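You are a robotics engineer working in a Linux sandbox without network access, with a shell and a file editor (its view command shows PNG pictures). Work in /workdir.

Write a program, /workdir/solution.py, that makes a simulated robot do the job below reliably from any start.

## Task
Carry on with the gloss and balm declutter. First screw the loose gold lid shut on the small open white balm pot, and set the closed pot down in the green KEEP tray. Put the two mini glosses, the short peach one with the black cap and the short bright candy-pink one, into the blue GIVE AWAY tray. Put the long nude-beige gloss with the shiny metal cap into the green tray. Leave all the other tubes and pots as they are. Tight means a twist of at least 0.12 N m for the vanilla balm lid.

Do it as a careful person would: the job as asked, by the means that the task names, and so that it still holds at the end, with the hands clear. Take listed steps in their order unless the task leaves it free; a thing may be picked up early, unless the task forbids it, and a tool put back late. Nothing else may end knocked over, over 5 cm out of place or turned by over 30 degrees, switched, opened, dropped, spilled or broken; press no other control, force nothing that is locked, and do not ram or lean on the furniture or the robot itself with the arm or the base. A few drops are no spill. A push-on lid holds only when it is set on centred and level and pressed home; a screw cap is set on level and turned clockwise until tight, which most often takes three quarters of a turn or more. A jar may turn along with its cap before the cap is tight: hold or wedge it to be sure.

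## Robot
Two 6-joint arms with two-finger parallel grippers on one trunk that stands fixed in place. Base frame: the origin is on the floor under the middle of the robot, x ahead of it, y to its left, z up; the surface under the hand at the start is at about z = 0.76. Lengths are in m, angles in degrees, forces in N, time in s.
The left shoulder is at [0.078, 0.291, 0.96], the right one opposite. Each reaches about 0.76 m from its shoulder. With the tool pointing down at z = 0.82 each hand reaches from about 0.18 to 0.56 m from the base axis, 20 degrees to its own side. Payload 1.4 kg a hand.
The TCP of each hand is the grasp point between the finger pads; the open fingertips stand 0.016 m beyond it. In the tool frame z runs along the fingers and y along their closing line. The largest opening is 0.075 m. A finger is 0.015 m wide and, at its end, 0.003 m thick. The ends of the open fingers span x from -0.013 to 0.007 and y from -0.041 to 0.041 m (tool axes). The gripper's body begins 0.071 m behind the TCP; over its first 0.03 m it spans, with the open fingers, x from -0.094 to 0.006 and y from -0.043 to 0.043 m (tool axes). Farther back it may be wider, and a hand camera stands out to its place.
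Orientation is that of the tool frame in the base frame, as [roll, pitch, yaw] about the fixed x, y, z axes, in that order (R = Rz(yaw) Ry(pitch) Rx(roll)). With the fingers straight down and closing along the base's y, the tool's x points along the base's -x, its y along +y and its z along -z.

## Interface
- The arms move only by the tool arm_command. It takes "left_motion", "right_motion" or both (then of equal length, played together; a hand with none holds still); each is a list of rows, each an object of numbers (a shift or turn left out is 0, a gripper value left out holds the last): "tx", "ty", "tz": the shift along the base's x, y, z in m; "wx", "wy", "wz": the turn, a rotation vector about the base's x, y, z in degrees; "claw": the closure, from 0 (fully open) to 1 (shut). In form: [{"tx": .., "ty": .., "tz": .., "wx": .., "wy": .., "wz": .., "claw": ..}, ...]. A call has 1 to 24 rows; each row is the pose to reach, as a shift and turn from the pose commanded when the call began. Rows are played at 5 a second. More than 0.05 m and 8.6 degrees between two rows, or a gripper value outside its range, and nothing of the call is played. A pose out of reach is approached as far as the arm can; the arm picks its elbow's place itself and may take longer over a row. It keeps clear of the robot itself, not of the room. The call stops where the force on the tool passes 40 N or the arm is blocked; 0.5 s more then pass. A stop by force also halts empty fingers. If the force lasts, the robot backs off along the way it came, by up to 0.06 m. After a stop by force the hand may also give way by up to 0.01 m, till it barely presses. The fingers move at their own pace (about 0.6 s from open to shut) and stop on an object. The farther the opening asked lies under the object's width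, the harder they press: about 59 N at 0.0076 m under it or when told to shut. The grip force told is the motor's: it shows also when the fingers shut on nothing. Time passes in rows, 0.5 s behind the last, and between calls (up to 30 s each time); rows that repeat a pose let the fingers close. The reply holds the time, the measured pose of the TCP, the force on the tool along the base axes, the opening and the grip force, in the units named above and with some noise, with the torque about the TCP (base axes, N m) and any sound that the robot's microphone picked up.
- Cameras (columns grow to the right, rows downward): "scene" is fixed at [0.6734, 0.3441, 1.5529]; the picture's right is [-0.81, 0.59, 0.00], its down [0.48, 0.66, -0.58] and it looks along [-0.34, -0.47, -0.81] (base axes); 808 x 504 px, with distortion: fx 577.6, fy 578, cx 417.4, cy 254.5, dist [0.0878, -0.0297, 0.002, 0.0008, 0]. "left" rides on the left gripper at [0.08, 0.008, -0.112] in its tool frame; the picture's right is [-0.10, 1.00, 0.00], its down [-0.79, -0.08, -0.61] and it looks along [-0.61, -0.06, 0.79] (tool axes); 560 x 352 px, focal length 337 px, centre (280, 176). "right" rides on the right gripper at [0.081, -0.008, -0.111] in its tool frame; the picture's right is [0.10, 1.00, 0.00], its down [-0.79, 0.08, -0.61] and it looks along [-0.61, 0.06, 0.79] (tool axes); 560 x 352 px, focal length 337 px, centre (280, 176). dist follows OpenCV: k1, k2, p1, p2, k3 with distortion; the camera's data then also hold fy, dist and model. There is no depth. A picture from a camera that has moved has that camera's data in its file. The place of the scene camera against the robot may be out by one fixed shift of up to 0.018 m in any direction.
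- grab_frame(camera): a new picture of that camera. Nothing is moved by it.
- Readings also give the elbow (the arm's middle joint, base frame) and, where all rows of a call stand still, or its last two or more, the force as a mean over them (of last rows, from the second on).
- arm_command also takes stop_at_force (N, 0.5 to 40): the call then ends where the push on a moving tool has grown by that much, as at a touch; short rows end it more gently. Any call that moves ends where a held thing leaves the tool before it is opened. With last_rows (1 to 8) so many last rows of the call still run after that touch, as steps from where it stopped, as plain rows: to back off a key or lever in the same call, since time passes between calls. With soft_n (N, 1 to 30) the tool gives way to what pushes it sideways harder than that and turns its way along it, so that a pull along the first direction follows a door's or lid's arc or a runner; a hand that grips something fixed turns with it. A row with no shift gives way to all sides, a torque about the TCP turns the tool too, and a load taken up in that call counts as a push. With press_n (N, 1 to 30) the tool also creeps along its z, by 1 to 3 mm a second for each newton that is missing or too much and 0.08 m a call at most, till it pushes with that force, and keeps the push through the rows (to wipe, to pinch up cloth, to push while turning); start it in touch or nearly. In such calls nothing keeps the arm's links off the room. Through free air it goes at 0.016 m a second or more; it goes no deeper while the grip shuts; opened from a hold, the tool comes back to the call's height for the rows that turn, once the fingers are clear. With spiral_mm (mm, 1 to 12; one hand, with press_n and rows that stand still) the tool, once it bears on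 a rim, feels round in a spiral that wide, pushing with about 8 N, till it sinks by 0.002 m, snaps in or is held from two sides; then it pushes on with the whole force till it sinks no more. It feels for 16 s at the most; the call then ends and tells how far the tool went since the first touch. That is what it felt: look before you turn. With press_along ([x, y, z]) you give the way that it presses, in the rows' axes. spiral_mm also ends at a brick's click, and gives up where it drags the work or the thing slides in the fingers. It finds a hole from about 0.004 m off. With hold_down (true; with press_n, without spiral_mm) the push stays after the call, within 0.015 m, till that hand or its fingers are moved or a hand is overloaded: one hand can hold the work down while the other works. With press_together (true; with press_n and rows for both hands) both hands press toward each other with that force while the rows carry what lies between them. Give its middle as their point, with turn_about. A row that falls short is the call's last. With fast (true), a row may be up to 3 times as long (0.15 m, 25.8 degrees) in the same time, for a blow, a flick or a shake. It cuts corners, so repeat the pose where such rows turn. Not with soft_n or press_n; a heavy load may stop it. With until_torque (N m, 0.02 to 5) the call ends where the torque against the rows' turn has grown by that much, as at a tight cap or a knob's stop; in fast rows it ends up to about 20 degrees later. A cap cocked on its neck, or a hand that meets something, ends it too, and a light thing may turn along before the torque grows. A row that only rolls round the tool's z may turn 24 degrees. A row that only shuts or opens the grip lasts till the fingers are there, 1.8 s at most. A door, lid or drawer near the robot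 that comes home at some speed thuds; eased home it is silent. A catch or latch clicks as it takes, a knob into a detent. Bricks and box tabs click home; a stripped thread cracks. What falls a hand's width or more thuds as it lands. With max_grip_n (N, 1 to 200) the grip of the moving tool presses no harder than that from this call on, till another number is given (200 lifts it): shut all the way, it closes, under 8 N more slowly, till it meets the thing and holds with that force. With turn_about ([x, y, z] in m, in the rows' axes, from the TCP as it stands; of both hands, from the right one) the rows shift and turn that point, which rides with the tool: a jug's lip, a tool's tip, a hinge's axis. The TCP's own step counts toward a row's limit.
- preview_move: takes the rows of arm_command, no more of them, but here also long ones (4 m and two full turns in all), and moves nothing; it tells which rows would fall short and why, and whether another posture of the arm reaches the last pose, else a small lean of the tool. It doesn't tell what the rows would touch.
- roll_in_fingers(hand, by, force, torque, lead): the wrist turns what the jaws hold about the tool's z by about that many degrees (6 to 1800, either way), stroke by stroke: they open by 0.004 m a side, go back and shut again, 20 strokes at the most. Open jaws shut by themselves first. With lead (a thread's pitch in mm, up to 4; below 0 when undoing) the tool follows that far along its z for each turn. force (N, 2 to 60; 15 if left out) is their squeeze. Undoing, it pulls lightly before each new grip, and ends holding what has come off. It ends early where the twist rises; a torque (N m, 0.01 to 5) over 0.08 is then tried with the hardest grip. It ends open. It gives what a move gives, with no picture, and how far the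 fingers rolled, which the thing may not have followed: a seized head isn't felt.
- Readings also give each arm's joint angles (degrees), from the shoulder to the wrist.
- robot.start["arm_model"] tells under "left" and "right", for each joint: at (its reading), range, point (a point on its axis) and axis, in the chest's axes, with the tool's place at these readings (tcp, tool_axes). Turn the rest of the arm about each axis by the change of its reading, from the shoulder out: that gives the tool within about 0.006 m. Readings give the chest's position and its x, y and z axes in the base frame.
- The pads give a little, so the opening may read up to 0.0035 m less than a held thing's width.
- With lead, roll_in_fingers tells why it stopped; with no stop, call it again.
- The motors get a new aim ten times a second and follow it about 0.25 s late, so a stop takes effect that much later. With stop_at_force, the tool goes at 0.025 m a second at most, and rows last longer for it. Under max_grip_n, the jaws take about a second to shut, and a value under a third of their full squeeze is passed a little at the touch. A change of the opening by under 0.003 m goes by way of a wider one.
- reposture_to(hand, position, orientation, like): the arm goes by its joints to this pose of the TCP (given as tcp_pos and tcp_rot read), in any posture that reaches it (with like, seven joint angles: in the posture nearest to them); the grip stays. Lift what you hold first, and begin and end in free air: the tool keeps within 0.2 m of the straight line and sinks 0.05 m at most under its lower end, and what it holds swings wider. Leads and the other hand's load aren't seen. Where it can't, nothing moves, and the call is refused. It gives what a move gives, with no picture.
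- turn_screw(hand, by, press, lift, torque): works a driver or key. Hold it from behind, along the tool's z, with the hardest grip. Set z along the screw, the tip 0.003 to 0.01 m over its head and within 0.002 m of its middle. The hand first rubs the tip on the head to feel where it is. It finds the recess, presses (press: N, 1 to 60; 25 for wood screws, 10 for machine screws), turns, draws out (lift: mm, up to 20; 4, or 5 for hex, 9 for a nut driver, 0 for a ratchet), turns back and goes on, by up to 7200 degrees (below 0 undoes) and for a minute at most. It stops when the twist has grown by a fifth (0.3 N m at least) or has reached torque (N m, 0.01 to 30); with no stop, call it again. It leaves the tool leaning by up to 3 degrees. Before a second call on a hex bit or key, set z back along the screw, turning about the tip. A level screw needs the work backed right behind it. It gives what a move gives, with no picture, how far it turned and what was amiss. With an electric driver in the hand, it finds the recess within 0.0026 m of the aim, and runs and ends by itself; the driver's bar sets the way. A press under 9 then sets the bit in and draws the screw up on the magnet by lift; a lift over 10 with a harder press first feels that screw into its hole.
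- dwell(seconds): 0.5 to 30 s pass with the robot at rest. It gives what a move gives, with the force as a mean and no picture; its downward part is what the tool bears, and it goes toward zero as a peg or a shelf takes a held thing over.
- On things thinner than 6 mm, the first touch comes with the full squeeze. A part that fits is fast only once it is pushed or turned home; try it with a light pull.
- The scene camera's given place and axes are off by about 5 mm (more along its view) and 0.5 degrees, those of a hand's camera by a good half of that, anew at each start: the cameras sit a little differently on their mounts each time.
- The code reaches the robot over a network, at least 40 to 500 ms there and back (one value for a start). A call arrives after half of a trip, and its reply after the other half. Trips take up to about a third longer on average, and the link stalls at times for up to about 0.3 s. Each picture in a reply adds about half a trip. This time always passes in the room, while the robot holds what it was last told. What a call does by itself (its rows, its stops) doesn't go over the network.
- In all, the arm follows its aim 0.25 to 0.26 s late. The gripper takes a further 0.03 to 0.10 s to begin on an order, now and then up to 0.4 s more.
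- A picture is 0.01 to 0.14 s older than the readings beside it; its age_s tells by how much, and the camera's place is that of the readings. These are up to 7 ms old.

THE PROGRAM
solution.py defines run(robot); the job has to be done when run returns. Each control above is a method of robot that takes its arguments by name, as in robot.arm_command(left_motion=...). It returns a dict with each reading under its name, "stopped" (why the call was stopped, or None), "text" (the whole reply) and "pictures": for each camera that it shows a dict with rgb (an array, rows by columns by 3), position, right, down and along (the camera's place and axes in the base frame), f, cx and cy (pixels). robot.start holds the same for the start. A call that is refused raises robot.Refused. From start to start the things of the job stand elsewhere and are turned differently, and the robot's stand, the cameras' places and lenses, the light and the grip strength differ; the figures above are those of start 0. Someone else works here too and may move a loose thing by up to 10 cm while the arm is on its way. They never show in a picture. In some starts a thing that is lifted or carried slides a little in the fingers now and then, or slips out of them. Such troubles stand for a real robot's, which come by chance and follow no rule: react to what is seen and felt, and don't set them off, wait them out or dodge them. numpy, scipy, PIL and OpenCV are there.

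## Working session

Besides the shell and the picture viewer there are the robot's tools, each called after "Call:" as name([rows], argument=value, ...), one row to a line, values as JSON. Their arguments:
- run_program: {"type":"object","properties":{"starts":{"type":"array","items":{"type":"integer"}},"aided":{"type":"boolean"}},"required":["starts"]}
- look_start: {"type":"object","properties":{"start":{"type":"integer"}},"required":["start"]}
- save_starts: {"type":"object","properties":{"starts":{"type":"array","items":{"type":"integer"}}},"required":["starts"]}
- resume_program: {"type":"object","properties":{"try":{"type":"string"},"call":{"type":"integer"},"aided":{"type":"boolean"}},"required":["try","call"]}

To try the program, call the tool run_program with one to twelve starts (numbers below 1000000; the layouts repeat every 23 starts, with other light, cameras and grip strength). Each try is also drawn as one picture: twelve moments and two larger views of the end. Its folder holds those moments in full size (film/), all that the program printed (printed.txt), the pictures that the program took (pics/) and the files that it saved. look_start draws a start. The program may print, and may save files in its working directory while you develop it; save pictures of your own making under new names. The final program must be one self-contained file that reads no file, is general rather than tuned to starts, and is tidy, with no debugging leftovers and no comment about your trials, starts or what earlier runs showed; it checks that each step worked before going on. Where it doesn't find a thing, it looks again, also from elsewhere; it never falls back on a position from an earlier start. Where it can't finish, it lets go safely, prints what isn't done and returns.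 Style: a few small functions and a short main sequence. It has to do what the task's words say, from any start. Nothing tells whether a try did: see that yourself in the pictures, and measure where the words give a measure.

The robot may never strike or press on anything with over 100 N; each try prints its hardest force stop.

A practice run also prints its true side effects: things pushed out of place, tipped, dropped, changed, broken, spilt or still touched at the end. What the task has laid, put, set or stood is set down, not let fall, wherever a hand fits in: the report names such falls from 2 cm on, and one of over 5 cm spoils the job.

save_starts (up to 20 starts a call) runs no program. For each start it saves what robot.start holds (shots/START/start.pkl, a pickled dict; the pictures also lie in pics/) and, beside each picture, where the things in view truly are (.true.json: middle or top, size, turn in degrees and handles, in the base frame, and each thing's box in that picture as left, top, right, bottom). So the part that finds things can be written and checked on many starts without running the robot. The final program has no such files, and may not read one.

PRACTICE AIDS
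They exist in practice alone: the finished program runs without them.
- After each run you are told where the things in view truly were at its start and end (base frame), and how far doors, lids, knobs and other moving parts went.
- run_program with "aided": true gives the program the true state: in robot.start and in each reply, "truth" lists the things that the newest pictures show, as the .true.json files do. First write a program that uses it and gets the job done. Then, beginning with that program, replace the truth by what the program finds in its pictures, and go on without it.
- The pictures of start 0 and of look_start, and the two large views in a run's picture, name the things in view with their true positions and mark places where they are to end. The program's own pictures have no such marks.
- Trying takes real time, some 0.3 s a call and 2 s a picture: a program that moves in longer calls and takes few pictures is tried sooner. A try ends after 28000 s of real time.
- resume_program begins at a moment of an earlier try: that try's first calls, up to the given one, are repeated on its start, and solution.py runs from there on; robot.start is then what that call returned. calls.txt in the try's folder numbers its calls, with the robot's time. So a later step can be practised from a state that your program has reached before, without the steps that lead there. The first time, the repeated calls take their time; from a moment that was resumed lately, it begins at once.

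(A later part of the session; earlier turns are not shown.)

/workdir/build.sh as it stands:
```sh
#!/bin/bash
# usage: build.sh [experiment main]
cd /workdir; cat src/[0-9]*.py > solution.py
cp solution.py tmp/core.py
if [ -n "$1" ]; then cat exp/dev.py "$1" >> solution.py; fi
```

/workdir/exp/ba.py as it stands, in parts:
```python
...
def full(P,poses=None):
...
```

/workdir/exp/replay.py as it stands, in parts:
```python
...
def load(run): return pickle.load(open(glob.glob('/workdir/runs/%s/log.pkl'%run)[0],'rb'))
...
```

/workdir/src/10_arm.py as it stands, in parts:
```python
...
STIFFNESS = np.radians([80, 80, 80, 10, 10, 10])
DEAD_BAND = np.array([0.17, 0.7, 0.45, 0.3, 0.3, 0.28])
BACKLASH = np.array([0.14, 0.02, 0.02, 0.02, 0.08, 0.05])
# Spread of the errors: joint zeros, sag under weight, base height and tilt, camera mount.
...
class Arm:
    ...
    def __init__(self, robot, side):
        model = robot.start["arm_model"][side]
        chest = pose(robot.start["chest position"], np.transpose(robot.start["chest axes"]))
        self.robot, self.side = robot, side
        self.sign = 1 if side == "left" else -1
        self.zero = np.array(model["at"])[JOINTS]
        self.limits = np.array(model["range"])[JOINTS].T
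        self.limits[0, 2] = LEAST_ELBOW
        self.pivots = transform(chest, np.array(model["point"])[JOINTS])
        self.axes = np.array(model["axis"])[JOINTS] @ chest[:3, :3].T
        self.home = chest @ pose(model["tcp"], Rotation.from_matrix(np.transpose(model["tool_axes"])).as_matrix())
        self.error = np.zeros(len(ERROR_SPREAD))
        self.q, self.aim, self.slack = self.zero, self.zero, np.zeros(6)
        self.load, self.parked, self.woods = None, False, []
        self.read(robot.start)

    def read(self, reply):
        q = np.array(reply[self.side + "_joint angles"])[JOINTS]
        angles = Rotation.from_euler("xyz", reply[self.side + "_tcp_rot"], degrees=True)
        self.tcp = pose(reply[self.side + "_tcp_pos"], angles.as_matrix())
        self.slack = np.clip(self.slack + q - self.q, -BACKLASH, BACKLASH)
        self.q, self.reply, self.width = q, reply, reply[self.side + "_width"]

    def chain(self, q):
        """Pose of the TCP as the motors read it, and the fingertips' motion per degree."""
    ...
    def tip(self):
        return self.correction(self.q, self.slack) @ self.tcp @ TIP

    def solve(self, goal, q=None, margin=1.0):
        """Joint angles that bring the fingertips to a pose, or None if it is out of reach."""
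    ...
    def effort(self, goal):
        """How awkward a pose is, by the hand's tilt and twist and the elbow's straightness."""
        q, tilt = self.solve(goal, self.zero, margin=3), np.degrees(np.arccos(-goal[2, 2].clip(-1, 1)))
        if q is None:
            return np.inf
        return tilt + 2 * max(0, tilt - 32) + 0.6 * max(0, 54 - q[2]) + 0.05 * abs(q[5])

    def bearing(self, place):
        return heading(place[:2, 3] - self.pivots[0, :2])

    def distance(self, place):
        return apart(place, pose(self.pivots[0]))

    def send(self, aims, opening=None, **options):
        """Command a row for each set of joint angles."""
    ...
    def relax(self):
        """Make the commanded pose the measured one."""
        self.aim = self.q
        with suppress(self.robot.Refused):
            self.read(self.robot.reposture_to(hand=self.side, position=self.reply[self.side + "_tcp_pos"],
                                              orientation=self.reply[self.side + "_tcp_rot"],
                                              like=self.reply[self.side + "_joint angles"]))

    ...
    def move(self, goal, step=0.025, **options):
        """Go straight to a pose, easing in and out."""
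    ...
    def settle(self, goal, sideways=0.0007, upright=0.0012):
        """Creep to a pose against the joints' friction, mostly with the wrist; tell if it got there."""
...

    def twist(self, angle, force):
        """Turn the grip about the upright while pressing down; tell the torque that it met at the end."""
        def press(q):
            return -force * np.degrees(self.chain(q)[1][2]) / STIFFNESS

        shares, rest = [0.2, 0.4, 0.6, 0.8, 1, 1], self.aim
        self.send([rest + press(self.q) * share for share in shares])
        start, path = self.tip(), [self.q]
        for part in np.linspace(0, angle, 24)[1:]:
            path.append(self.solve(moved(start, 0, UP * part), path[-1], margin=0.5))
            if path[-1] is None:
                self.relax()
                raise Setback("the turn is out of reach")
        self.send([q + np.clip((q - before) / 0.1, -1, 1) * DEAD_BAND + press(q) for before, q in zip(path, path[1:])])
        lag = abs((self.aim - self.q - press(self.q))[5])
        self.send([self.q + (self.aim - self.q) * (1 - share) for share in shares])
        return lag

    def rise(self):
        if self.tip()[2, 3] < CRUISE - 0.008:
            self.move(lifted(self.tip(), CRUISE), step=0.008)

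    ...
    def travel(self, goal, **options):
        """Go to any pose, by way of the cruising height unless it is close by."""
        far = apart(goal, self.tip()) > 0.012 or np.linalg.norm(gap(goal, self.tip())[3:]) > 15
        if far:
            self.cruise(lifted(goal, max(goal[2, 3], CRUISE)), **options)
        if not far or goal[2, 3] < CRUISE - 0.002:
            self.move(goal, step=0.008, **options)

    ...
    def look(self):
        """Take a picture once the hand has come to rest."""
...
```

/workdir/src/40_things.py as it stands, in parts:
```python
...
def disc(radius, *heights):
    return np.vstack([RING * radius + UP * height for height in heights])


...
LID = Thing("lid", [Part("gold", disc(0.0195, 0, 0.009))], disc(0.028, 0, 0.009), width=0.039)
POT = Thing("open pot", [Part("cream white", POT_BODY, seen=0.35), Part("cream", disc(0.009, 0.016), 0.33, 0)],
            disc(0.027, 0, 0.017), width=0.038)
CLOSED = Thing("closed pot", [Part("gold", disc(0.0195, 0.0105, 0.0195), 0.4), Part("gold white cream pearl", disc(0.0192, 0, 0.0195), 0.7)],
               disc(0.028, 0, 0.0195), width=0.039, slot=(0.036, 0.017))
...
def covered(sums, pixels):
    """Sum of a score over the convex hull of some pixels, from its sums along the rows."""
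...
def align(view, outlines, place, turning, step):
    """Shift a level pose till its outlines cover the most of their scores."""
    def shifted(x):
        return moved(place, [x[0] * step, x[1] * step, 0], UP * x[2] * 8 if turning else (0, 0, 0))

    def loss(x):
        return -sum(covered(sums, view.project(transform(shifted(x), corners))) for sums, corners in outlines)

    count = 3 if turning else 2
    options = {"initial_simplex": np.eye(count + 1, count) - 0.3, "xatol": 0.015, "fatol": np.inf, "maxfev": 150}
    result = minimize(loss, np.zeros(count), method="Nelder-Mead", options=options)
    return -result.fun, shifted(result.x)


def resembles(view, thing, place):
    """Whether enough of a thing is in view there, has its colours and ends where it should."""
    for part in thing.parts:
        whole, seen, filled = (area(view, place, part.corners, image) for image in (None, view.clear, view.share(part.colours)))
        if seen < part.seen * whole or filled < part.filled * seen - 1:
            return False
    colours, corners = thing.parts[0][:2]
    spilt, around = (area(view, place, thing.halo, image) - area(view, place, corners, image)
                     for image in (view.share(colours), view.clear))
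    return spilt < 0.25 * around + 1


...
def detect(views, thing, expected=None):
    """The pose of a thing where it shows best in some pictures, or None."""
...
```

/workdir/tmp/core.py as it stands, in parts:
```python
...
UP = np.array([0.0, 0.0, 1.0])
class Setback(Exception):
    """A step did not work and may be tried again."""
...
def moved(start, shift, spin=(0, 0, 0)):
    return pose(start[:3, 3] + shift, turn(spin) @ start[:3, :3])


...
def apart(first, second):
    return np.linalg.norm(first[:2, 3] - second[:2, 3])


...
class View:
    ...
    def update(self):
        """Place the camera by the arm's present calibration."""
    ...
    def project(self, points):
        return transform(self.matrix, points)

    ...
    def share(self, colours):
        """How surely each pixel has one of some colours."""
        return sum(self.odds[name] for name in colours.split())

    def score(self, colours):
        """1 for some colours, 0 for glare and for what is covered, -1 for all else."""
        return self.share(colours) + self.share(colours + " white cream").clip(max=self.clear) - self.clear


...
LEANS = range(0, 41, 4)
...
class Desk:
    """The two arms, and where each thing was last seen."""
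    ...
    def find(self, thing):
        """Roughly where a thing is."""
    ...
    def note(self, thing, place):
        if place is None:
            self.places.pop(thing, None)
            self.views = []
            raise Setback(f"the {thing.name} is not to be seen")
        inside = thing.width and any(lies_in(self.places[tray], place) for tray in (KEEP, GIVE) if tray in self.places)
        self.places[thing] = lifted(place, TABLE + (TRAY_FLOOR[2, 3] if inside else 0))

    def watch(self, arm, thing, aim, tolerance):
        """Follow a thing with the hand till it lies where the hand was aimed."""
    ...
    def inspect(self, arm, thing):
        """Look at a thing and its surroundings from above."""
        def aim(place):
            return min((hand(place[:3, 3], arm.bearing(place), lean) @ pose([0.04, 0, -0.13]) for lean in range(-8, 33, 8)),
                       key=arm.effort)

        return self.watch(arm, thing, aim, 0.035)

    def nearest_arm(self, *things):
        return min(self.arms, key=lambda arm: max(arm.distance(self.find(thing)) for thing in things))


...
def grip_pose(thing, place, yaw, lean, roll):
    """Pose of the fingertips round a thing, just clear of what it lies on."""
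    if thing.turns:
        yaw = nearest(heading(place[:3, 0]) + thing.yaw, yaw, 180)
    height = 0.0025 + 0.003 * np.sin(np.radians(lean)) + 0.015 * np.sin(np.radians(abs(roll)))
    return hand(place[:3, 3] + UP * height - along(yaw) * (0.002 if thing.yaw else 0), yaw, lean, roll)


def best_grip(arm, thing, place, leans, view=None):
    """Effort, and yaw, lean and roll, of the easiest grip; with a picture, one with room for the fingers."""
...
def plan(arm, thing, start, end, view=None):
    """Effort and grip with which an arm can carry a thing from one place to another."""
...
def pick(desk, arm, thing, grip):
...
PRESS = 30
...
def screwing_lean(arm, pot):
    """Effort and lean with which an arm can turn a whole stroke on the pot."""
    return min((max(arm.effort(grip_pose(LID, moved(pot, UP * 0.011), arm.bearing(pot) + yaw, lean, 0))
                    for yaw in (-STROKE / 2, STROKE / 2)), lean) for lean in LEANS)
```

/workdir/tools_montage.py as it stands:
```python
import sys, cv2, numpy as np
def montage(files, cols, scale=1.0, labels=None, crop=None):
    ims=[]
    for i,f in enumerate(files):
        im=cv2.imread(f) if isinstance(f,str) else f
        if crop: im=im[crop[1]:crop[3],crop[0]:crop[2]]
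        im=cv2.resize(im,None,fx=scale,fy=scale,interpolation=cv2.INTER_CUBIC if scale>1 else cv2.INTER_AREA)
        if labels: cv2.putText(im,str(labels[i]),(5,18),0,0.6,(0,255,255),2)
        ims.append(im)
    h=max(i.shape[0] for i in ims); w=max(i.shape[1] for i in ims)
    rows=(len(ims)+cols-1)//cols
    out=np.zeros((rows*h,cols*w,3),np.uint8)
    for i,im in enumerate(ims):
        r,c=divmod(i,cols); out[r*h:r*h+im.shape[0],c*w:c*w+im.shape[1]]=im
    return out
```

```bash
cd /workdir && cat exp/e2.py exp/replay.py exp/show.py exp/redetect.py && ls runs && ls runs/021*/ && cat shots/0/pics/*scene*.true.json | head -c 2500
```

```text
import re
@logged
def run(robot):
    desk=Desk(robot); arm=desk.take(desk.arms[1])
    for dist,lean,yaw in ((0.40,0,0),(0.47,0,45),(0.47,20,0),(0.53,20,45),(0.53,20,-45),(0.53,16,0),(0.40,30,0),(0.40,20,80)):
        place=lifted(pose(arm.pivots[0]+dist*along(-8)),TABLE); g=hand(place[:3,3],-8+yaw,lean)
        arm.travel(moved(g,UP*0.03),opening=0.0); arm.move(moved(g,-UP*0.02),step=0.005)
        press=-np.degrees(arm.chain(arm.q)[1][2])/STIFFNESS; rest=arm.aim; q0=arm.q; out='none'
        try:
            for f in range(12,40,2):
                F=arm.reply['right_force']; q=arm.q; last=arm.aim
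                aim=rest+press*f
                arm.send([last+(aim-last)*s for s in (0.25,0.5,0.75,1,1,1)])
        except Setback as e: out=str(e)[15:45]
        off=gap(arm.chain(aim)[0],arm.chain(q)[0])
        print(dist,lean,yaw,'f',f,F,'lag',aim-q,'off %.0f mm %.1f deg'%(1000*np.linalg.norm(off[:3]),np.linalg.norm(off[3:])),out)
        arm.relax(); arm.rise()
import pickle,sys,numpy as np,glob,cv2
np.set_printoptions(precision=2,suppress=True,linewidth=220)
sys.path.insert(0,'/workdir/tmp'); sys.path.insert(0,'/workdir')
from core import *
import core
from tools_montage import montage
THINGS={t.name:t for t in vars(core).values() if isinstance(t,Thing)}
def load(run): return pickle.load(open(glob.glob('/workdir/runs/%s/log.pkl'%run)[0],'rb'))
def replay(run):
    """yield (index, tag, view, truth) for each picture, with the final calibration of its arm"""
    log=load(run)
    class R: start=log[0][2]
    arms={s:Arm(R,s) for s in ('left','right')}
    for n,kw,r in log:
        if n=='mark:calib': arms[kw['side']].error=kw['error']
    truth={}; tag={}; out=[]; calls=0; known={}
    for i,(n,kw,r) in enumerate(log):
        for t in r.get('truth',[]):
            if 'centre' in t: truth[t['name']]=t
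        if n=='mark:look': tag=kw
        if n=='mark:note':
            if out: out[-1][1].setdefault('notes',[]).append((kw['thing'],kw['place'],known.get(kw['thing'])))
            known[kw['thing']]=kw['place']
        if not n.startswith(('mark','start')): calls+=1
        if n=='dwell':
            for a in arms.values(): a.read(r)
        if n in('arm_command','reposture_to'):
            for s,a in arms.items():
                if s+'_motion' in kw or kw.get('hand')==s: a.read(r)
        if n=='grab_frame':
            c=kw['camera']
            if c in arms: arms[c].load=tag.get('load')
            out.append((i,dict(tag,camera=c,call=calls),View(r['pictures'][c],arms.get(c)),dict(truth))); tag={}
    return out
def bgr(v): return np.ascontiguousarray(np.uint8(np.clip(v.rgb[...,::-1],0,255)))
def draw(im,v,th,p,col):
    if p is not None and (transform(np.linalg.inv(v.camera)@p,th.halo)[:,2]>0.02).all():
        for _,c,*_ in th.parts: cv2.polylines(im,[cv2.convexHull(np.int32(16*v.project(transform(p,c))))],True,col,1,cv2.LINE_AA,4)
def pic(run,tag,v):
    im=bgr(v); names=[]
    for name,p,before in tag.get('notes',[]):
        draw(im,v,THINGS[name],before,(0,160,255)); draw(im,v,THINGS[name],p,(0,255,0)); names.append(name.split()[0]+('' if p is not None else '!'))
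    cv2.putText(im,'%s #%d %s'%(run,tag['call'],' '.join(names)),(5,340),0,0.6,(0,255,255),2); return cv2.resize(im,(560,352))
# show.py run:from-to ...   (call numbers; "!" = failed looks only)
from replay import *
ims=[]
for a in sys.argv[1:]:
    run,_,sel=a.partition(':')
    for i,tag,v,T in replay(run):
        if sel=='!': ok=any(p is None for _,p,_ in tag.get('notes',[]))
        elif sel: lo,hi=map(int,sel.split('-')); ok=lo<=tag['call']<=hi
        else: ok='notes' in tag
        if ok: ims.append(pic(run,tag,v))
ims=ims[:16]; n=len(ims)
cv2.imwrite('/workdir/tmp/m.png',montage(ims,2 if n<=4 else 3 if n<=9 else 4,1.0 if n<=9 else 0.8)); print(n)
# re-run the detector on the tracked looks of some runs and report margins
from replay import *
import os
def margins(v,th,p):
    out=[]
    for part in th.parts:
        w,s,f=(area(v,p,part.corners,im) for im in (None,v.clear,v.share(part.colours))); out+=[f/s,s/w]
    c,k=th.parts[0][:2]
    sp,ar=(area(v,p,th.halo,im)-area(v,p,k,im) for im in (v.share(c),v.clear)); return out+[sp/(ar+1e-6)]
if __name__=='__main__':
  R={}; bad=[]
  for run in sorted(d for d in os.listdir('/workdir/runs') if d.startswith(tuple(sys.argv[1:]))):
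    if not os.path.exists('/workdir/runs/%s/log.pkl'%run): continue
    for i,tag,v,T in replay(run):
        if 'notes' not in tag or 'load' not in tag: continue
        name,p,b=tag['notes'][0]; th=THINGS[name]
        if b is None: continue
        q=detect([v],th,b)
        if q is None:
            print(run,tag['call'],name,'FAIL',np.array(margins(v,th,b))); tag['notes']=[(name,q,b)]; bad.append(pic(run,tag,v))
        else: R.setdefault(name,[]).append(margins(v,th,q))
        for c in('odds','tones'): v.__dict__.pop(c,None)
  for k,L in R.items(): print('%-17s'%k,len(L),'min',np.min(L,0),'p5',np.percentile(L,5,axis=0),'med',np.median(L,0),'max spill %.2f'%np.max(L,0)[-1])
  if bad: cv2.imwrite('/workdir/tmp/m.png',montage(bad[:9],3,1.0))
003_start0
004_start0
004_start10
005_start0
006_start13
006_start3
007_start13
008_start13
009_start3
010_start3
011_start3
012_start3
013_start3
014_start17
014_start18
014_start2
014_start5
014_start7
014_start9
015_start18
015_start7
016_start1
016_start11
016_start16
016_start25
016_start4
016_start41
016_start6
016_start8
017_start0
017_start2
017_start4
018_start13
018_start16
018_start3
019_start13
019_start16
019_start3
019_start9
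020_start13
020_start16
020_start3
021_start4
calls.txt
film
film.png
log.pkl
pics
printed.txt
solution.py
{"time_s": 0.0, "things": [{"name": "vanilla balm pot", "centre": [0.528, -0.017, 0.768], "size": [0.038, 0.038, 0.017], "yaw": -124.0, "tilt": 0, "foot_top_z": [0.76, 0.777], "box": [336, 339, 363, 367]}, {"name": "keep tray", "top": [0.367, -0.107, 0.764], "size": [0.156, 0.1], "yaw": -92.0}, {"name": "peach mini lip gloss", "centre": [0.59, 0.113, 0.767], "size": [0.014, 0.014, 0.034], "yaw": -39.0, "tilt": 90, "foot_top_z": [0.76, 0.774], "box": [357, 438, 369, 459]}, {"name": "give away tray", "centre": [0.447, 0.139, 0.774], "size": [0.17, 0.115, 0.028], "yaw": -150.0, "tilt": 0, "foot_top_z": [0.76, 0.788], "box": [400, 334, 520, 480]}, {"name": "pink mini lip gloss", "centre": [0.601, 0.103, 0.766], "size": [0.013, 0.013, 0.041], "yaw": -39.0, "tilt": 90, "foot_top_z": [0.76, 0.773], "box": [345, 435, 358, 462]}, {"name": "nude lip gloss", "centre": [0.529, -0.215, 0.767], "size": [0.014, 0.014, 0.078], "yaw": -174.0, "tilt": 90, "foot_top_z": [0.76, 0.774], "box": [268, 249, 300, 282]}, {"name": "keep tray", "centre": [0.367, -0.107, 0.774], "size": [0.17, 0.115, 0.028], "yaw": -92.0, "tilt": 0, "foot_top_z": [0.76, 0.788], "box": [347, 205, 461, 311]}, {"name": "vanilla balm lid", "centre": [0.52, -0.09, 0.764], "size": [0.039, 0.039, 0.009], "yaw": -90.0, "tilt": 0, "foot_top_z": [0.76, 0.769], "box": [315, 304, 341, 329]}, {"name": "nude lip gloss wand", "centre": [0.531, -0.234, 0.767], "size": [0.013, 0.013, 0.103], "yaw": -174.0, "tilt": 90, "foot_top_z": [0.76, 0.773], "box": [254, 235, 274, 255]}, {"name": "clear lip gloss", "centre": [0.604, -0.202, 0.767], "size": [0.014, 0.014, 0.056], "yaw": 176.0, "tilt": 90, "foot_top_z": [0.76, 0.774], "box":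 [234, 281, 255, 309]}, {"name": "clear lip gloss wand", "centre": [0.603, -0.221, 0.767], "size": [0.014, 0.014, 0.081], "yaw": 176.0, "tilt": 90, "foot_top_z": [0.76, 0.774], "box": [225, 264, 242, 285]}, {"name": "peach mini lip gloss wand", "centre": [0.6, 0.125, 0.767], "size": [0.014, 0.014, 0.057], "yaw": -39.0, "tilt": 90, "foot_top_z": [0.76, 0.774], "box": [353, 458, 367, 491]}, {"name": "coral lip gloss wand", "centre": [0.619, -0.214, 0.767], "size": [0.013, 0.013, 0.103], "yaw": -4.0, "tilt": 90, "foot_top_z": [0.76, 0.773], "box": [230, 295, 248, 320]}, {"name": "slim cherry lipstick", "centre": [0.62, -0.096, 0.766], "size": [0.012, 0.012, 0.047], "yaw": -22.0, "tilt": 90, "foot_top_z": [0.76, 0.773], "box": [261, 332, 273, 362]}, {"name": "pink mini lip gloss wand", "centre": [0.
```

View /workdir/start0/pics/000_scene.png

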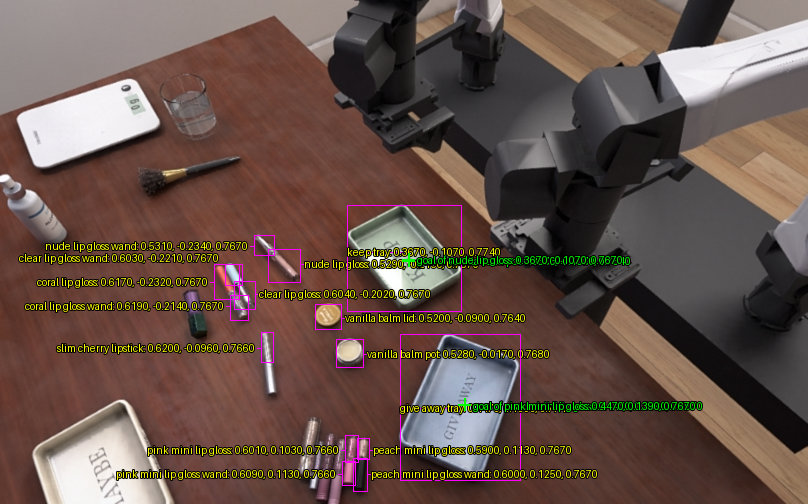

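```bash
cd /workdir && for r in 019_* 020_* 021_*; do :; done; for d in runs/019* runs/020* runs/021*; do echo "== $d"; cat $d/printed.txt; done; python3 - <<'E'
import pickle
log=pickle.load(open('/workdir/runs/020_start3/log.pkl','rb'))
for n,kw,r in log[-8:]:
    if n=='arm_command': print(r['text'][:1500]); break
E
```

```text
== runs/019_start13
right lean 16 20 dist 0.53
Traceback (most recent call last):
  File "solution.py", line 867, in run
    try: main(r)
         ~~~~^^^
  File "solution.py", line 905, in run
    s,_=tell(arm,'held'); out='off %.1f@%d '%(off,a)+s
        ~~~~^^^^^^^^^^^^
  File "solution.py", line 889, in tell
    ROBOT.mark('lid',tag=tag)
    ~~~~~~~~~~^^^^^^^^^^^^^^^
TypeError: Logged.mark() got multiple values for argument 'tag'
== runs/019_start16
left lean 20 20 dist 0.54
Traceback (most recent call last):
  File "solution.py", line 867, in run
    try: main(r)
         ~~~~^^^
  File "solution.py", line 905, in run
    s,_=tell(arm,'held'); out='off %.1f@%d '%(off,a)+s
        ~~~~^^^^^^^^^^^^
  File "solution.py", line 889, in tell
    ROBOT.mark('lid',tag=tag)
    ~~~~~~~~~~^^^^^^^^^^^^^^^
TypeError: Logged.mark() got multiple values for argument 'tag'
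== runs/019_start3
right lean 0 4 dist 0.48
Traceback (most recent call last):
  File "solution.py", line 867, in run
    try: main(r)
         ~~~~^^^
  File "solution.py", line 905, in run
    s,_=tell(arm,'held'); out='off %.1f@%d '%(off,a)+s
        ~~~~^^^^^^^^^^^^
  File "solution.py", line 889, in tell
    ROBOT.mark('lid',tag=tag)
    ~~~~~~~~~~^^^^^^^^^^^^^^^
TypeError: Logged.mark() got multiple values for argument 'tag'
== runs/019_start9
right lean 0 0 dist 0.45
Traceback (most recent call last):
  File "solution.py", line 867, in run
    try: main(r)
         ~~~~^^^
  File "solution.py", line 905, in run
    s,_=tell(arm,'held'); out='off %.1f@%d '%(off,a)+s
        ~~~~^^^^^^^^^^^^
  File "solution.py", line 889, in tell
    ROBOT.mark('lid',tag=tag)
    ~~~~~~~~~~^^^^^^^^^^^^^^^
TypeError: Logged.mark() got multiple values for argument 'tag'
== runs/020_start13
right lean 16 20 dist 0.53
off 3.8@141 held d(-3,2) f17 t1|free d(-2,-1) f20 t10|sq37.5 d(0,0) f13 t0|sq37.4 d(0,0) f13 t0|
CRASH Setback('stopped in row 6 (right hand): the arm was blocked; the commanded pose is now the measured one') [('run', 867), ('run', 923), ('twist', 250), ('send', 184)]
== runs/020_start16
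left lean 20 20 dist 0.54
CRASH Setback('the open pot is not to be seen') [('run', 867), ('run', 903), ('watch', 683), ('note', 878), ('note', 673)]
== runs/020_start3
right lean 0 4 dist 0.48
off 4.9@27 held d(5,1) f17 t1|free d(8,3) f5 t22|sq37.8 d(0,0) f13 t0|sq37.5 d(0,0) f13 t0|

  d(0,0) f13 t0| h12.4 rel 48 pot 160 (458,-33) lag 0.52
  d(0,0) f13 t0| h11.7 rel 135 pot 157 (455,-35) lag 0.56
  d(0,0) f12 t0| h11.3 rel 222 pot 155 (455,-35) lag 0.77
  d(0,0) f11 t0| h10.7 rel 307 pot 151 (453,-35) lag 1.01
  d(0,0) f11 t0| h9.8 rel 34 pot 148 (451,-35) lag 1.38
  d(0,0) f11 t0| h9.7 rel 39 pot 65 (445,-35) 
== runs/021_start4
0.4 0 0 f 32 [0.1, 0.1, 36.2] lag [ -0.08  10.27   4.78 -11.36   0.24  -0.12] off 93 mm 3.7 deg 6 (right hand): the arm was bl
0.47 0 45 f 28 [2.3, -0.8, 31.1] lag [ 0.06 10.63  4.84 -8.1  -5.37  0.09] off 113 mm 9.1 deg 5 (right hand): the arm was bl
0.47 20 0 f 26 [-4.5, 0.3, 32.1] lag [-0.08 10.65  5.32  2.83  0.32 -0.18] off 131 mm 18.8 deg 1 (right hand): the arm was bl
0.53 20 45 f 24 [3.0, 0.5, 28.8] lag [-0.27 10.92  5.45  2.01 -2.16  0.24] off 140 mm 18.6 deg 4 (right hand): the arm was bl
0.53 20 -45 f 38 [1.0, 0.0, 11.1] lag [-0.14 19.64  2.94  7.82 -2.89  0.1 ] off 212 mm 30.5 deg none
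0.53 16 0 f 22 [0.9, -0.7, 28.0] lag [-0.2  10.59  4.65  0.65  0.55  0.32] off 129 mm 15.9 deg 6 (right hand): the arm was bl
0.4 30 0 f 20 [-8.8, 0.8, 38.0] lag [ 0.05  9.51  4.11  4.39 -0.   -0.09] off 112 mm 18.0 deg 3 (right hand): the force on t
0.4 20 80 f 30 [-3.1, 0.4, 36.4] lag [ 0.18 10.16  5.57 -3.13  2.99 -0.44] off 103 mm 12.8 deg 6 (right hand): the force on t
time: 332.3
left_tcp_pos: [0.242, 0.4021, 0.9694]
left_tcp_rot: [180.0, -0.4, 177.7]
left_force: [-0.4, -0.1, 0.1]
left_torque: [-0.02, -0.02, 0.02]
left_width: 0.0751
left_grip_force: 0.0
left_joint angles: [-23.8, -5.0, 0.0, 111.9, 73.4, 90.2, -26.1]
left_elbow: [0.0581, 0.2973, 1.2229]
right_tcp_pos: [0.4439, -0.0329, 0.7832]
right_tcp_rot: [179.2, 5.1, 171.6]
right_force: [-1.6, -0.2, 28.8]
right_torque: [-0.03, 0.02, 0.27]
right_width: 0.0378
right_grip_force: 52.2
right_joint angles: [32.3, 57.0, 0.0, 64.5, 54.0, 92.7, 40.6]
right_elbow: [0.2644, -0.1744, 1.1058]
right joints allow a turn about the tool's z of: [70.0, -160.0]
chest position: [-0.0003, -0.0, 0.9599]
chest axes: [[1.0, 0.0, 0.0004], [0.0, 1.0, 0.0], [-0.0004, 0.0, 1.0]]
```

```bash
cd /workdir && python3 - <<'E'
import re
p='src/10_arm.py'; s=open(p).read()
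a=s.index('    def twist('); b=s.index('    def rise(')
s=s[:a]+'''    def twist(self, angle, force=PRESS):
        """Turn the grip about the upright while pressing down; tell the torque that it meets in the end."""
        def press(q):
            lags = -np.degrees(self.chain(q)[1][2]) / STIFFNESS
            return lags * min(force, SHOULDER_LAG / lags[1])

        shares = [0.2, 0.4, 0.6, 0.8, 1, 1]
        self.send([self.aim + (self.q + press(self.q) - self.aim) * share for share in shares])
        start, path = self.tip(), [self.q]
        for part in np.linspace(0, angle, 24)[1:]:
            path.append(self.solve(moved(start, 0, UP * part), path[-1], margin=0.5))
            if path[-1] is None:
                self.relax()
                raise Setback("the turn is out of reach")
        leads = np.clip(np.diff(path, axis=0) / 0.1, -1, 1) * DEAD_BAND * [1, 0, 1, 1, 1, 1]
        self.send([q + lead + press(q) for q, lead in zip(path[1:], leads)])
        torque = (np.abs(self.aim - self.q - press(self.q)) - DEAD_BAND) * STIFFNESS
        self.send([self.aim + (self.q - self.aim) * share for share in shares])
        return torque[5]

'''+s[b:]
s=s.replace('''BACKLASH =''','''PRESS = 32  # N
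SHOULDER_LAG = 9.4  # with more, the arm counts as blocked
BACKLASH =''')
s=s.replace('self.load, self.parked, self.woods = None, False, []','self.load, self.origin, self.parked, self.woods = None, None, False, []')
open(p,'w').write(s)
p='src/40_things.py'; s=open(p).read()
s=s.replace('filled < part.filled * seen - 1:','filled < part.filled * seen - 0.1 * (whole - seen) - 1:')
open(p,'w').write(s)
E
cat > src/60_lid.py <<'E'
# ---------------------------------------------------------------- the lid

STROKE = 90
AJAR = 0.055
TIGHT = 0.15  # N m, with a margin


def screwing_lean(arm, pot):
    """Effort and lean with which an arm can turn a whole stroke on the pot."""
    return min((max(arm.effort(grip_pose(LID, moved(pot, UP * 0.011), arm.bearing(pot) + yaw, lean, 0))
                    for yaw in (-STROKE / 2, STROKE / 2)), lean) for lean in LEANS)


def round_lid(arm, pot, height, yaw):
    return grip_pose(LID, moved(pot, UP * height), arm.bearing(pot) + yaw, screwing_lean(arm, pot)[1], 0)


def lay_lid(desk, arm):
    """Carry the lid over to the pot and let it go on the neck."""
    def aim(height):
        return lambda place: grip_pose(LID, moved(place, UP * height), *best_grip(arm, LID, place, [grip[1]])[1])

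    view, expected = desk.inspect(arm, LID), desk.find(POT)
    grip = plan(arm, LID, desk.places[LID], expected, view)[1]
    pick(desk, arm, LID, grip)
    desk.watch(arm, POT, aim(0.042), 0.004)
    pot = desk.places[POT]
    if apart(pot, expected) > 0.02:
        raise Setback("the pot has been moved")
    arm.move(aim(0.021)(pot), step=0.004)
    arm.settle(aim(0.021)(pot))
    arm.move(aim(0.015)(pot), step=0.003)
    arm.load = None
    del desk.places[LID], desk.places[POT]
    desk.note(CLOSED, pot)
    arm.grip(AJAR)
    arm.rise()


def seat_lid(arm, pot):
    """Squeeze lid and pot together from two sides, which sets the lid level and centred."""
    arm.travel(round_lid(arm, pot, 0.02, -STROKE / 2))
    for yaw in (-STROKE / 2, STROKE / 2):
        goal = round_lid(arm, pot, 0.002, yaw)
        arm.move(goal, step=0.004)
        arm.settle(goal, 0.002, 0.0015)
        arm.grip(0)
        arm.grip(AJAR)


def lid_height(view, pot):
    """Height of the lid's lower edge over the table."""
    gold, body = (np.cumsum(score, axis=1) for score in (2 * view.share("gold") - view.clear, view.score(CLOSED.parts[1].colours)))

    def loss(x):
        return -sum(covered(sums, view.project(disc(0.0195, low, x[2] + 0.009) + pot[:3, 3] + [*x[:2], 0]))
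                    for sums, low in [(gold, x[2]), (body, 0)])

    options = {"initial_simplex": 0.012 * UP + 0.002 * (np.eye(4, 3) - 0.3), "xatol": 5e-5, "fatol": np.inf}
    return minimize(loss, np.zeros(3), method="Nelder-Mead", options=options).x[2]


E
cat > exp/e3.py <<'E'
def rel():
    T=ROBOT.truth; return (T['vanilla balm pot']['yaw']-T['vanilla balm lid']['yaw'])%360
@logged
def run(robot):
    desk=Desk(robot)
    arm=desk.nearest_arm(LID,POT)
    desk.inspect(arm,POT)
    lay_lid(desk,arm); pot=desk.places[CLOSED]
    print(arm.side,'lean',screwing_lean(arm,pot)[1],'dist %.2f'%arm.distance(pot))
    seat_lid(arm,pot); out=''
    for ang,f in [(-90,32),(-90,8),(-90,20),(-60,32),(-60,8),(-45,12),(-45,16),(-45,20),(-45,24),(-45,32),(-45,32),(45,12),(45,16),(45,20),(45,24),(45,32),(0,0)]:
        arm.move(round_lid(arm,pot,0.011,-ang/2),step=0.004); v=arm.look(); p=detect([v],CLOSED,pot)
        pot=pot if p is None else p
        out+=' -> rel %d h%.1f%s\n'%(rel(),1000*lid_height(v,pot),'!' if p is None else '')
        if not f: break
        arm.settle(round_lid(arm,pot,0.011,-ang/2),0.001); arm.grip(0)
        try: t=arm.twist(ang,f); r=[x for x in ROBOT.log if x[0]=='arm_command'][-2][2]; out+='%d F%d(%.0f) T%.3f(%.2f)'%(ang,f,r[arm.side+'_force'][2],t,r[arm.side+'_torque'][2])
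        except Setback as e: out+=str(e)[:50]
        arm.grip(AJAR)
    print(out); arm.rise()
E
./build.sh exp/e3.py && python3 -c "import solution"
```

```text
(no output)
```

Call:
run_program(starts=[9,13], aided=true)

```text
start 9: the program ran to its end; ended at 577 s after 292 calls; force stops 0; side effects: none; picture: runs/022_start9/film.png
truly, at the start (base frame, m): vanilla balm pot middle [0.459, -0.09, 0.768], turned -155.0 degrees; keep tray top [0.287, -0.12, 0.764], turned 89.0 degrees; peach mini lip gloss middle [0.59, 0.063, 0.767], turned -39.0 degrees; give away tray middle [0.323, 0.101, 0.774], turned -89.0 degrees; pink mini lip gloss middle [0.601, 0.053, 0.766], turned -39.0 degrees; nude lip gloss middle [0.529, -0.265, 0.767], turned -174.0 degrees; keep tray middle [0.287, -0.12, 0.774], turned 89.0 degrees; vanilla balm lid middle [0.52, -0.14, 0.764], turned -90.0 degrees; nude lip gloss wand middle [0.531, -0.284, 0.767], turned -174.0 degrees; peach mini lip gloss wand middle [0.6, 0.075, 0.767], turned -39.0 degrees; pink mini lip gloss wand middle [0.609, 0.063, 0.766], turned -39.0 degrees; dusty rose lip gloss middle [0.619, 0.053, 0.767], turned -40.0 degrees; clear lip gloss middle [0.604, -0.252, 0.767], turned 176.0 degrees; clear lip gloss wand middle [0.603, -0.271, 0.767], turned 176.0 degrees; plum lip gloss middle [0.627, 0.039, 0.767], turned -40.0 degrees; coral lip gloss wand middle [0.618, -0.264, 0.767], turned -4.0 degrees
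truly, at the end (base frame, m): vanilla balm pot middle [0.444, -0.105, 0.768], turned 134.0 degrees; keep tray top [0.287, -0.12, 0.764], turned 89.0 degrees; peach mini lip gloss middle [0.59, 0.063, 0.767], turned -39.0 degrees; give away tray middle [0.323, 0.101, 0.774], turned -89.0 degrees; pink mini lip gloss middle [0.601, 0.053, 0.766], turned -39.0 degrees; nude lip gloss middle [0.529, -0.265, 0.767], turned -174.0 degrees; keep tray middle [0.287, -0.12, 0.774], turned 89.0 degrees; vanilla balm lid middle [0.444, -0.105, 0.775], turned 136.0 degrees; slim cherry lipstick middle [0.62, -0.146, 0.766], turned -22.0 degrees; slim cherry lipstick cap middle [0.638, -0.101, 0.766], turned -22.0 degrees; clear lip gloss middle [0.604, -0.252, 0.767], turned 176.0 degrees; pearl lip oil middle [0.636, 0.008, 0.769], turned -40.0 degrees; coral lip gloss wand middle [0.618, -0.264, 0.767], turned -4.0 degrees; plum lip gloss middle [0.627, 0.039, 0.767], turned -40.0 degrees; nude lip gloss wand middle [0.531, -0.284, 0.767], turned -174.0 degrees; dusty rose lip gloss middle [0.619, 0.053, 0.767], turned -40.0 degrees
right lean 0 dist 0.45
 -> rel 4 h11.8
-90 F32(30) T0.076(0.06) -> rel 91 h11.2
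-90 F8(9) T0.026(0.08) -> rel 178 h10.6
-90 F20(19) T0.084(0.06) -> rel 266 h9.8
-60 F32(30) T0.098(0.05) -> rel 323 h9.8
-60 F8(9) T0.091(0.10) -> rel 340 h9.2
-45 F12(12) T0.149(0.09) -> rel 344 h9.4
-45 F16(17) T0.188(0.12) -> rel 347 h9.2
-45 F20(21) T0.218(0.13) -> rel 350 h9.2
-45 F24(25) T0.201(0.17) -> rel 353 h9.4
-45 F32(31) T0.222(0.19) -> rel 358 h9.0
-45 F32(31) T0.293(0.18) -> rel 358 h8.9
45 F12(12) T0.052(-0.09) -> rel 358 h9.2
45 F16(16) T0.114(-0.10) -> rel 358 h9.0
45 F20(21) T0.131(-0.10) -> rel 359 h8.9
45 F24(24) T0.141(-0.12) -> rel 358 h8.8
45 F32(30) T0.164(-0.18) -> rel 358 h8.7

start 13: the program ran to its end; ended at 799 s after 371 calls; force stops 0; side effects: none; picture: runs/022_start13/film.png
truly, at the start (base frame, m): vanilla balm pot middle [0.478, 0.041, 0.768], turned -144.0 degrees; keep tray top [0.331, -0.088, 0.764], turned 104.0 degrees; peach mini lip gloss middle [0.59, 0.163, 0.767], turned -39.0 degrees; give away tray middle [0.352, 0.268, 0.774], turned -90.0 degrees; pink mini lip gloss middle [0.601, 0.154, 0.766], turned -39.0 degrees; nude lip gloss middle [0.529, -0.165, 0.767], turned -174.0 degrees; keep tray middle [0.331, -0.088, 0.774], turned 104.0 degrees; vanilla balm lid middle [0.52, -0.04, 0.764], turned -90.0 degrees; nude lip gloss wand middle [0.531, -0.184, 0.767], turned -174.0 degrees; peach mini lip gloss wand middle [0.6, 0.175, 0.767], turned -39.0 degrees; dusty rose lip gloss middle [0.619, 0.153, 0.767], turned -40.0 degrees; pink mini lip gloss wand middle [0.609, 0.163, 0.766], turned -39.0 degrees; plum lip gloss middle [0.627, 0.139, 0.767], turned -40.0 degrees; pearl lip oil middle [0.636, 0.108, 0.769], turned -40.0 degrees; slim lilac lip gloss middle [0.641, 0.136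, 0.765], turned -41.0 degrees; dusty rose lip gloss wand middle [0.63, 0.166, 0.767], turned -40.0 degrees
truly, at the end (base frame, m): vanilla balm pot middle [0.425, -0.006, 0.768], turned 140.0 degrees; keep tray top [0.331, -0.088, 0.764], turned 104.0 degrees; peach mini lip gloss middle [0.59, 0.163, 0.767], turned -39.0 degrees; give away tray middle [0.352, 0.268, 0.774], turned -90.0 degrees; pink mini lip gloss middle [0.601, 0.154, 0.766], turned -39.0 degrees; nude lip gloss middle [0.529, -0.165, 0.767], turned -174.0 degrees; keep tray middle [0.331, -0.088, 0.774], turned 104.0 degrees; vanilla balm lid middle [0.425, -0.006, 0.775], turned -146.0 degrees; slim cherry lipstick middle [0.62, -0.046, 0.766], turned -22.0 degrees; slim cherry lipstick cap middle [0.638, -0.001, 0.766], turned -22.0 degrees; clear lip gloss middle [0.604, -0.152, 0.767], turned 176.0 degrees; pearl lip oil middle [0.636, 0.108, 0.769], turned -40.0 degrees; coral lip gloss wand middle [0.619, -0.163, 0.767], turned -4.0 degrees; nude lip gloss wand middle [0.531, -0.184, 0.767], turned -174.0 degrees; plum lip gloss middle [0.627, 0.139, 0.767], turned -40.0 degrees; dusty rose lip gloss middle [0.619, 0.153, 0.767], turned -40.0 degrees
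right lean 16 dist 0.52
 -> rel 297 h12.1
-90 F32(25) T0.199(0.15) -> rel 356 h11.4
-90 F8(8) T0.024(0.15) -> rel 80 h10.7
-90 F20(18) T0.126(0.17) -> rel 108 h10.4
-60 F32(26) T0.080(0.06) -> rel 164 h10.1
-60 F8(7) T0.058(0.09) -> rel 197 h9.9
-45 F12(10) T-0.012(0.08) -> rel 236 h9.8
-45 F16(15) T0.115(0.08) -> rel 256 h9.5
-45 F20(20) T0.150(0.18) -> rel 280 h9.3
-45 F24(25) T0.141(0.22) -> rel 285 h9.6
-45 F32(27) T0.159(0.11) -> rel 286 h9.4
-45 F32(27) T0.230(0.15) -> rel 286 h9.7
45 F12(12) T0.025(-0.11) -> rel 286 h9.6
45 F16(17) T0.079(-0.09) -> rel 286 h9.4
45 F20(20) T0.104(-0.14) -> rel 286 h9.5
45 F24(24) T0.086(-0.10) -> rel 286 h9.7
45 F32(28) T0.134(-0.16) -> rel 286 h9.4
```

```bash
cd /workdir && python3 - <<'E'
import json,glob,numpy as np,cv2
L={}
for d in glob.glob('shots/*'):
    s=int(d.split('/')[1]); T={}
    for f in glob.glob(d+'/pics/*.true.json'):
        for t in json.load(open(f))['things']:
            if 'centre' in t: T[t['name']]=t
    L.setdefault(s%23,{}).update(T) if s<23 else None
print(sorted({n for T in L.values() for n in T}))
tiles=[]
S=420
def px(x,y): return (int(200-y*S),int(300-(x-0.05)*S))
for k in sorted(L):
    im=np.full((300,400,3),255,np.uint8)
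    for n,t in L[k].items():
        x,y,_=t['centre']; sz=t['size']
        col=(0,160,0) if 'keep' in n else (255,0,0) if 'give' in n else (0,0,255) if 'balm pot' in n and 'vanilla' in n else (0,180,220) if 'vanilla' in n else (120,120,120)
        if t['tilt']>45: cv2.circle(im,px(x,y),3,col,-1)
        else:
            a=np.radians(t['yaw']); R=np.array([[np.cos(a),-np.sin(a)],[np.sin(a),np.cos(a)]])
            c=[px(*(R@[i*sz[0]/2,j*sz[1]/2]+[x,y])) for i,j in((1,1),(1,-1),(-1,-1),(-1,1))]
            cv2.fillPoly(im,[np.array(c)],col)
    for sg in(1,-1): cv2.circle(im,px(0.078,sg*0.291),int(0.38*S),(0,0,0),1)
    cv2.putText(im,str(k),(5,20),0,0.7,(0,0,0),2); cv2.rectangle(im,(0,0),(399,299),(0,0,0),1); tiles.append(im)
tiles.append(tiles[0]*0)
M=np.vstack([np.hstack(tiles[i:i+6]) for i in range(0,24,6)])
cv2.imwrite('tmp/m.png',cv2.resize(M,None,fx=0.7,fy=0.7,interpolation=cv2.INTER_AREA))
E
```

```text
['clear lip gloss', 'clear lip gloss wand', 'coral lip gloss', 'coral lip gloss wand', 'dusty rose lip gloss', 'dusty rose lip gloss wand', 'give away tray', 'keep tray', 'nude lip gloss', 'nude lip gloss wand', 'orchid shimmer lip gloss', 'orchid shimmer lip gloss wand', 'peach mini lip gloss', 'peach mini lip gloss wand', 'pearl lip oil', 'pink mini lip gloss', 'pink mini lip gloss wand', 'plum lip gloss', 'slim cherry lipstick', 'slim cherry lipstick cap', 'slim lilac lip gloss', 'swatch tile', 'vanilla balm lid', 'vanilla balm pot']
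```

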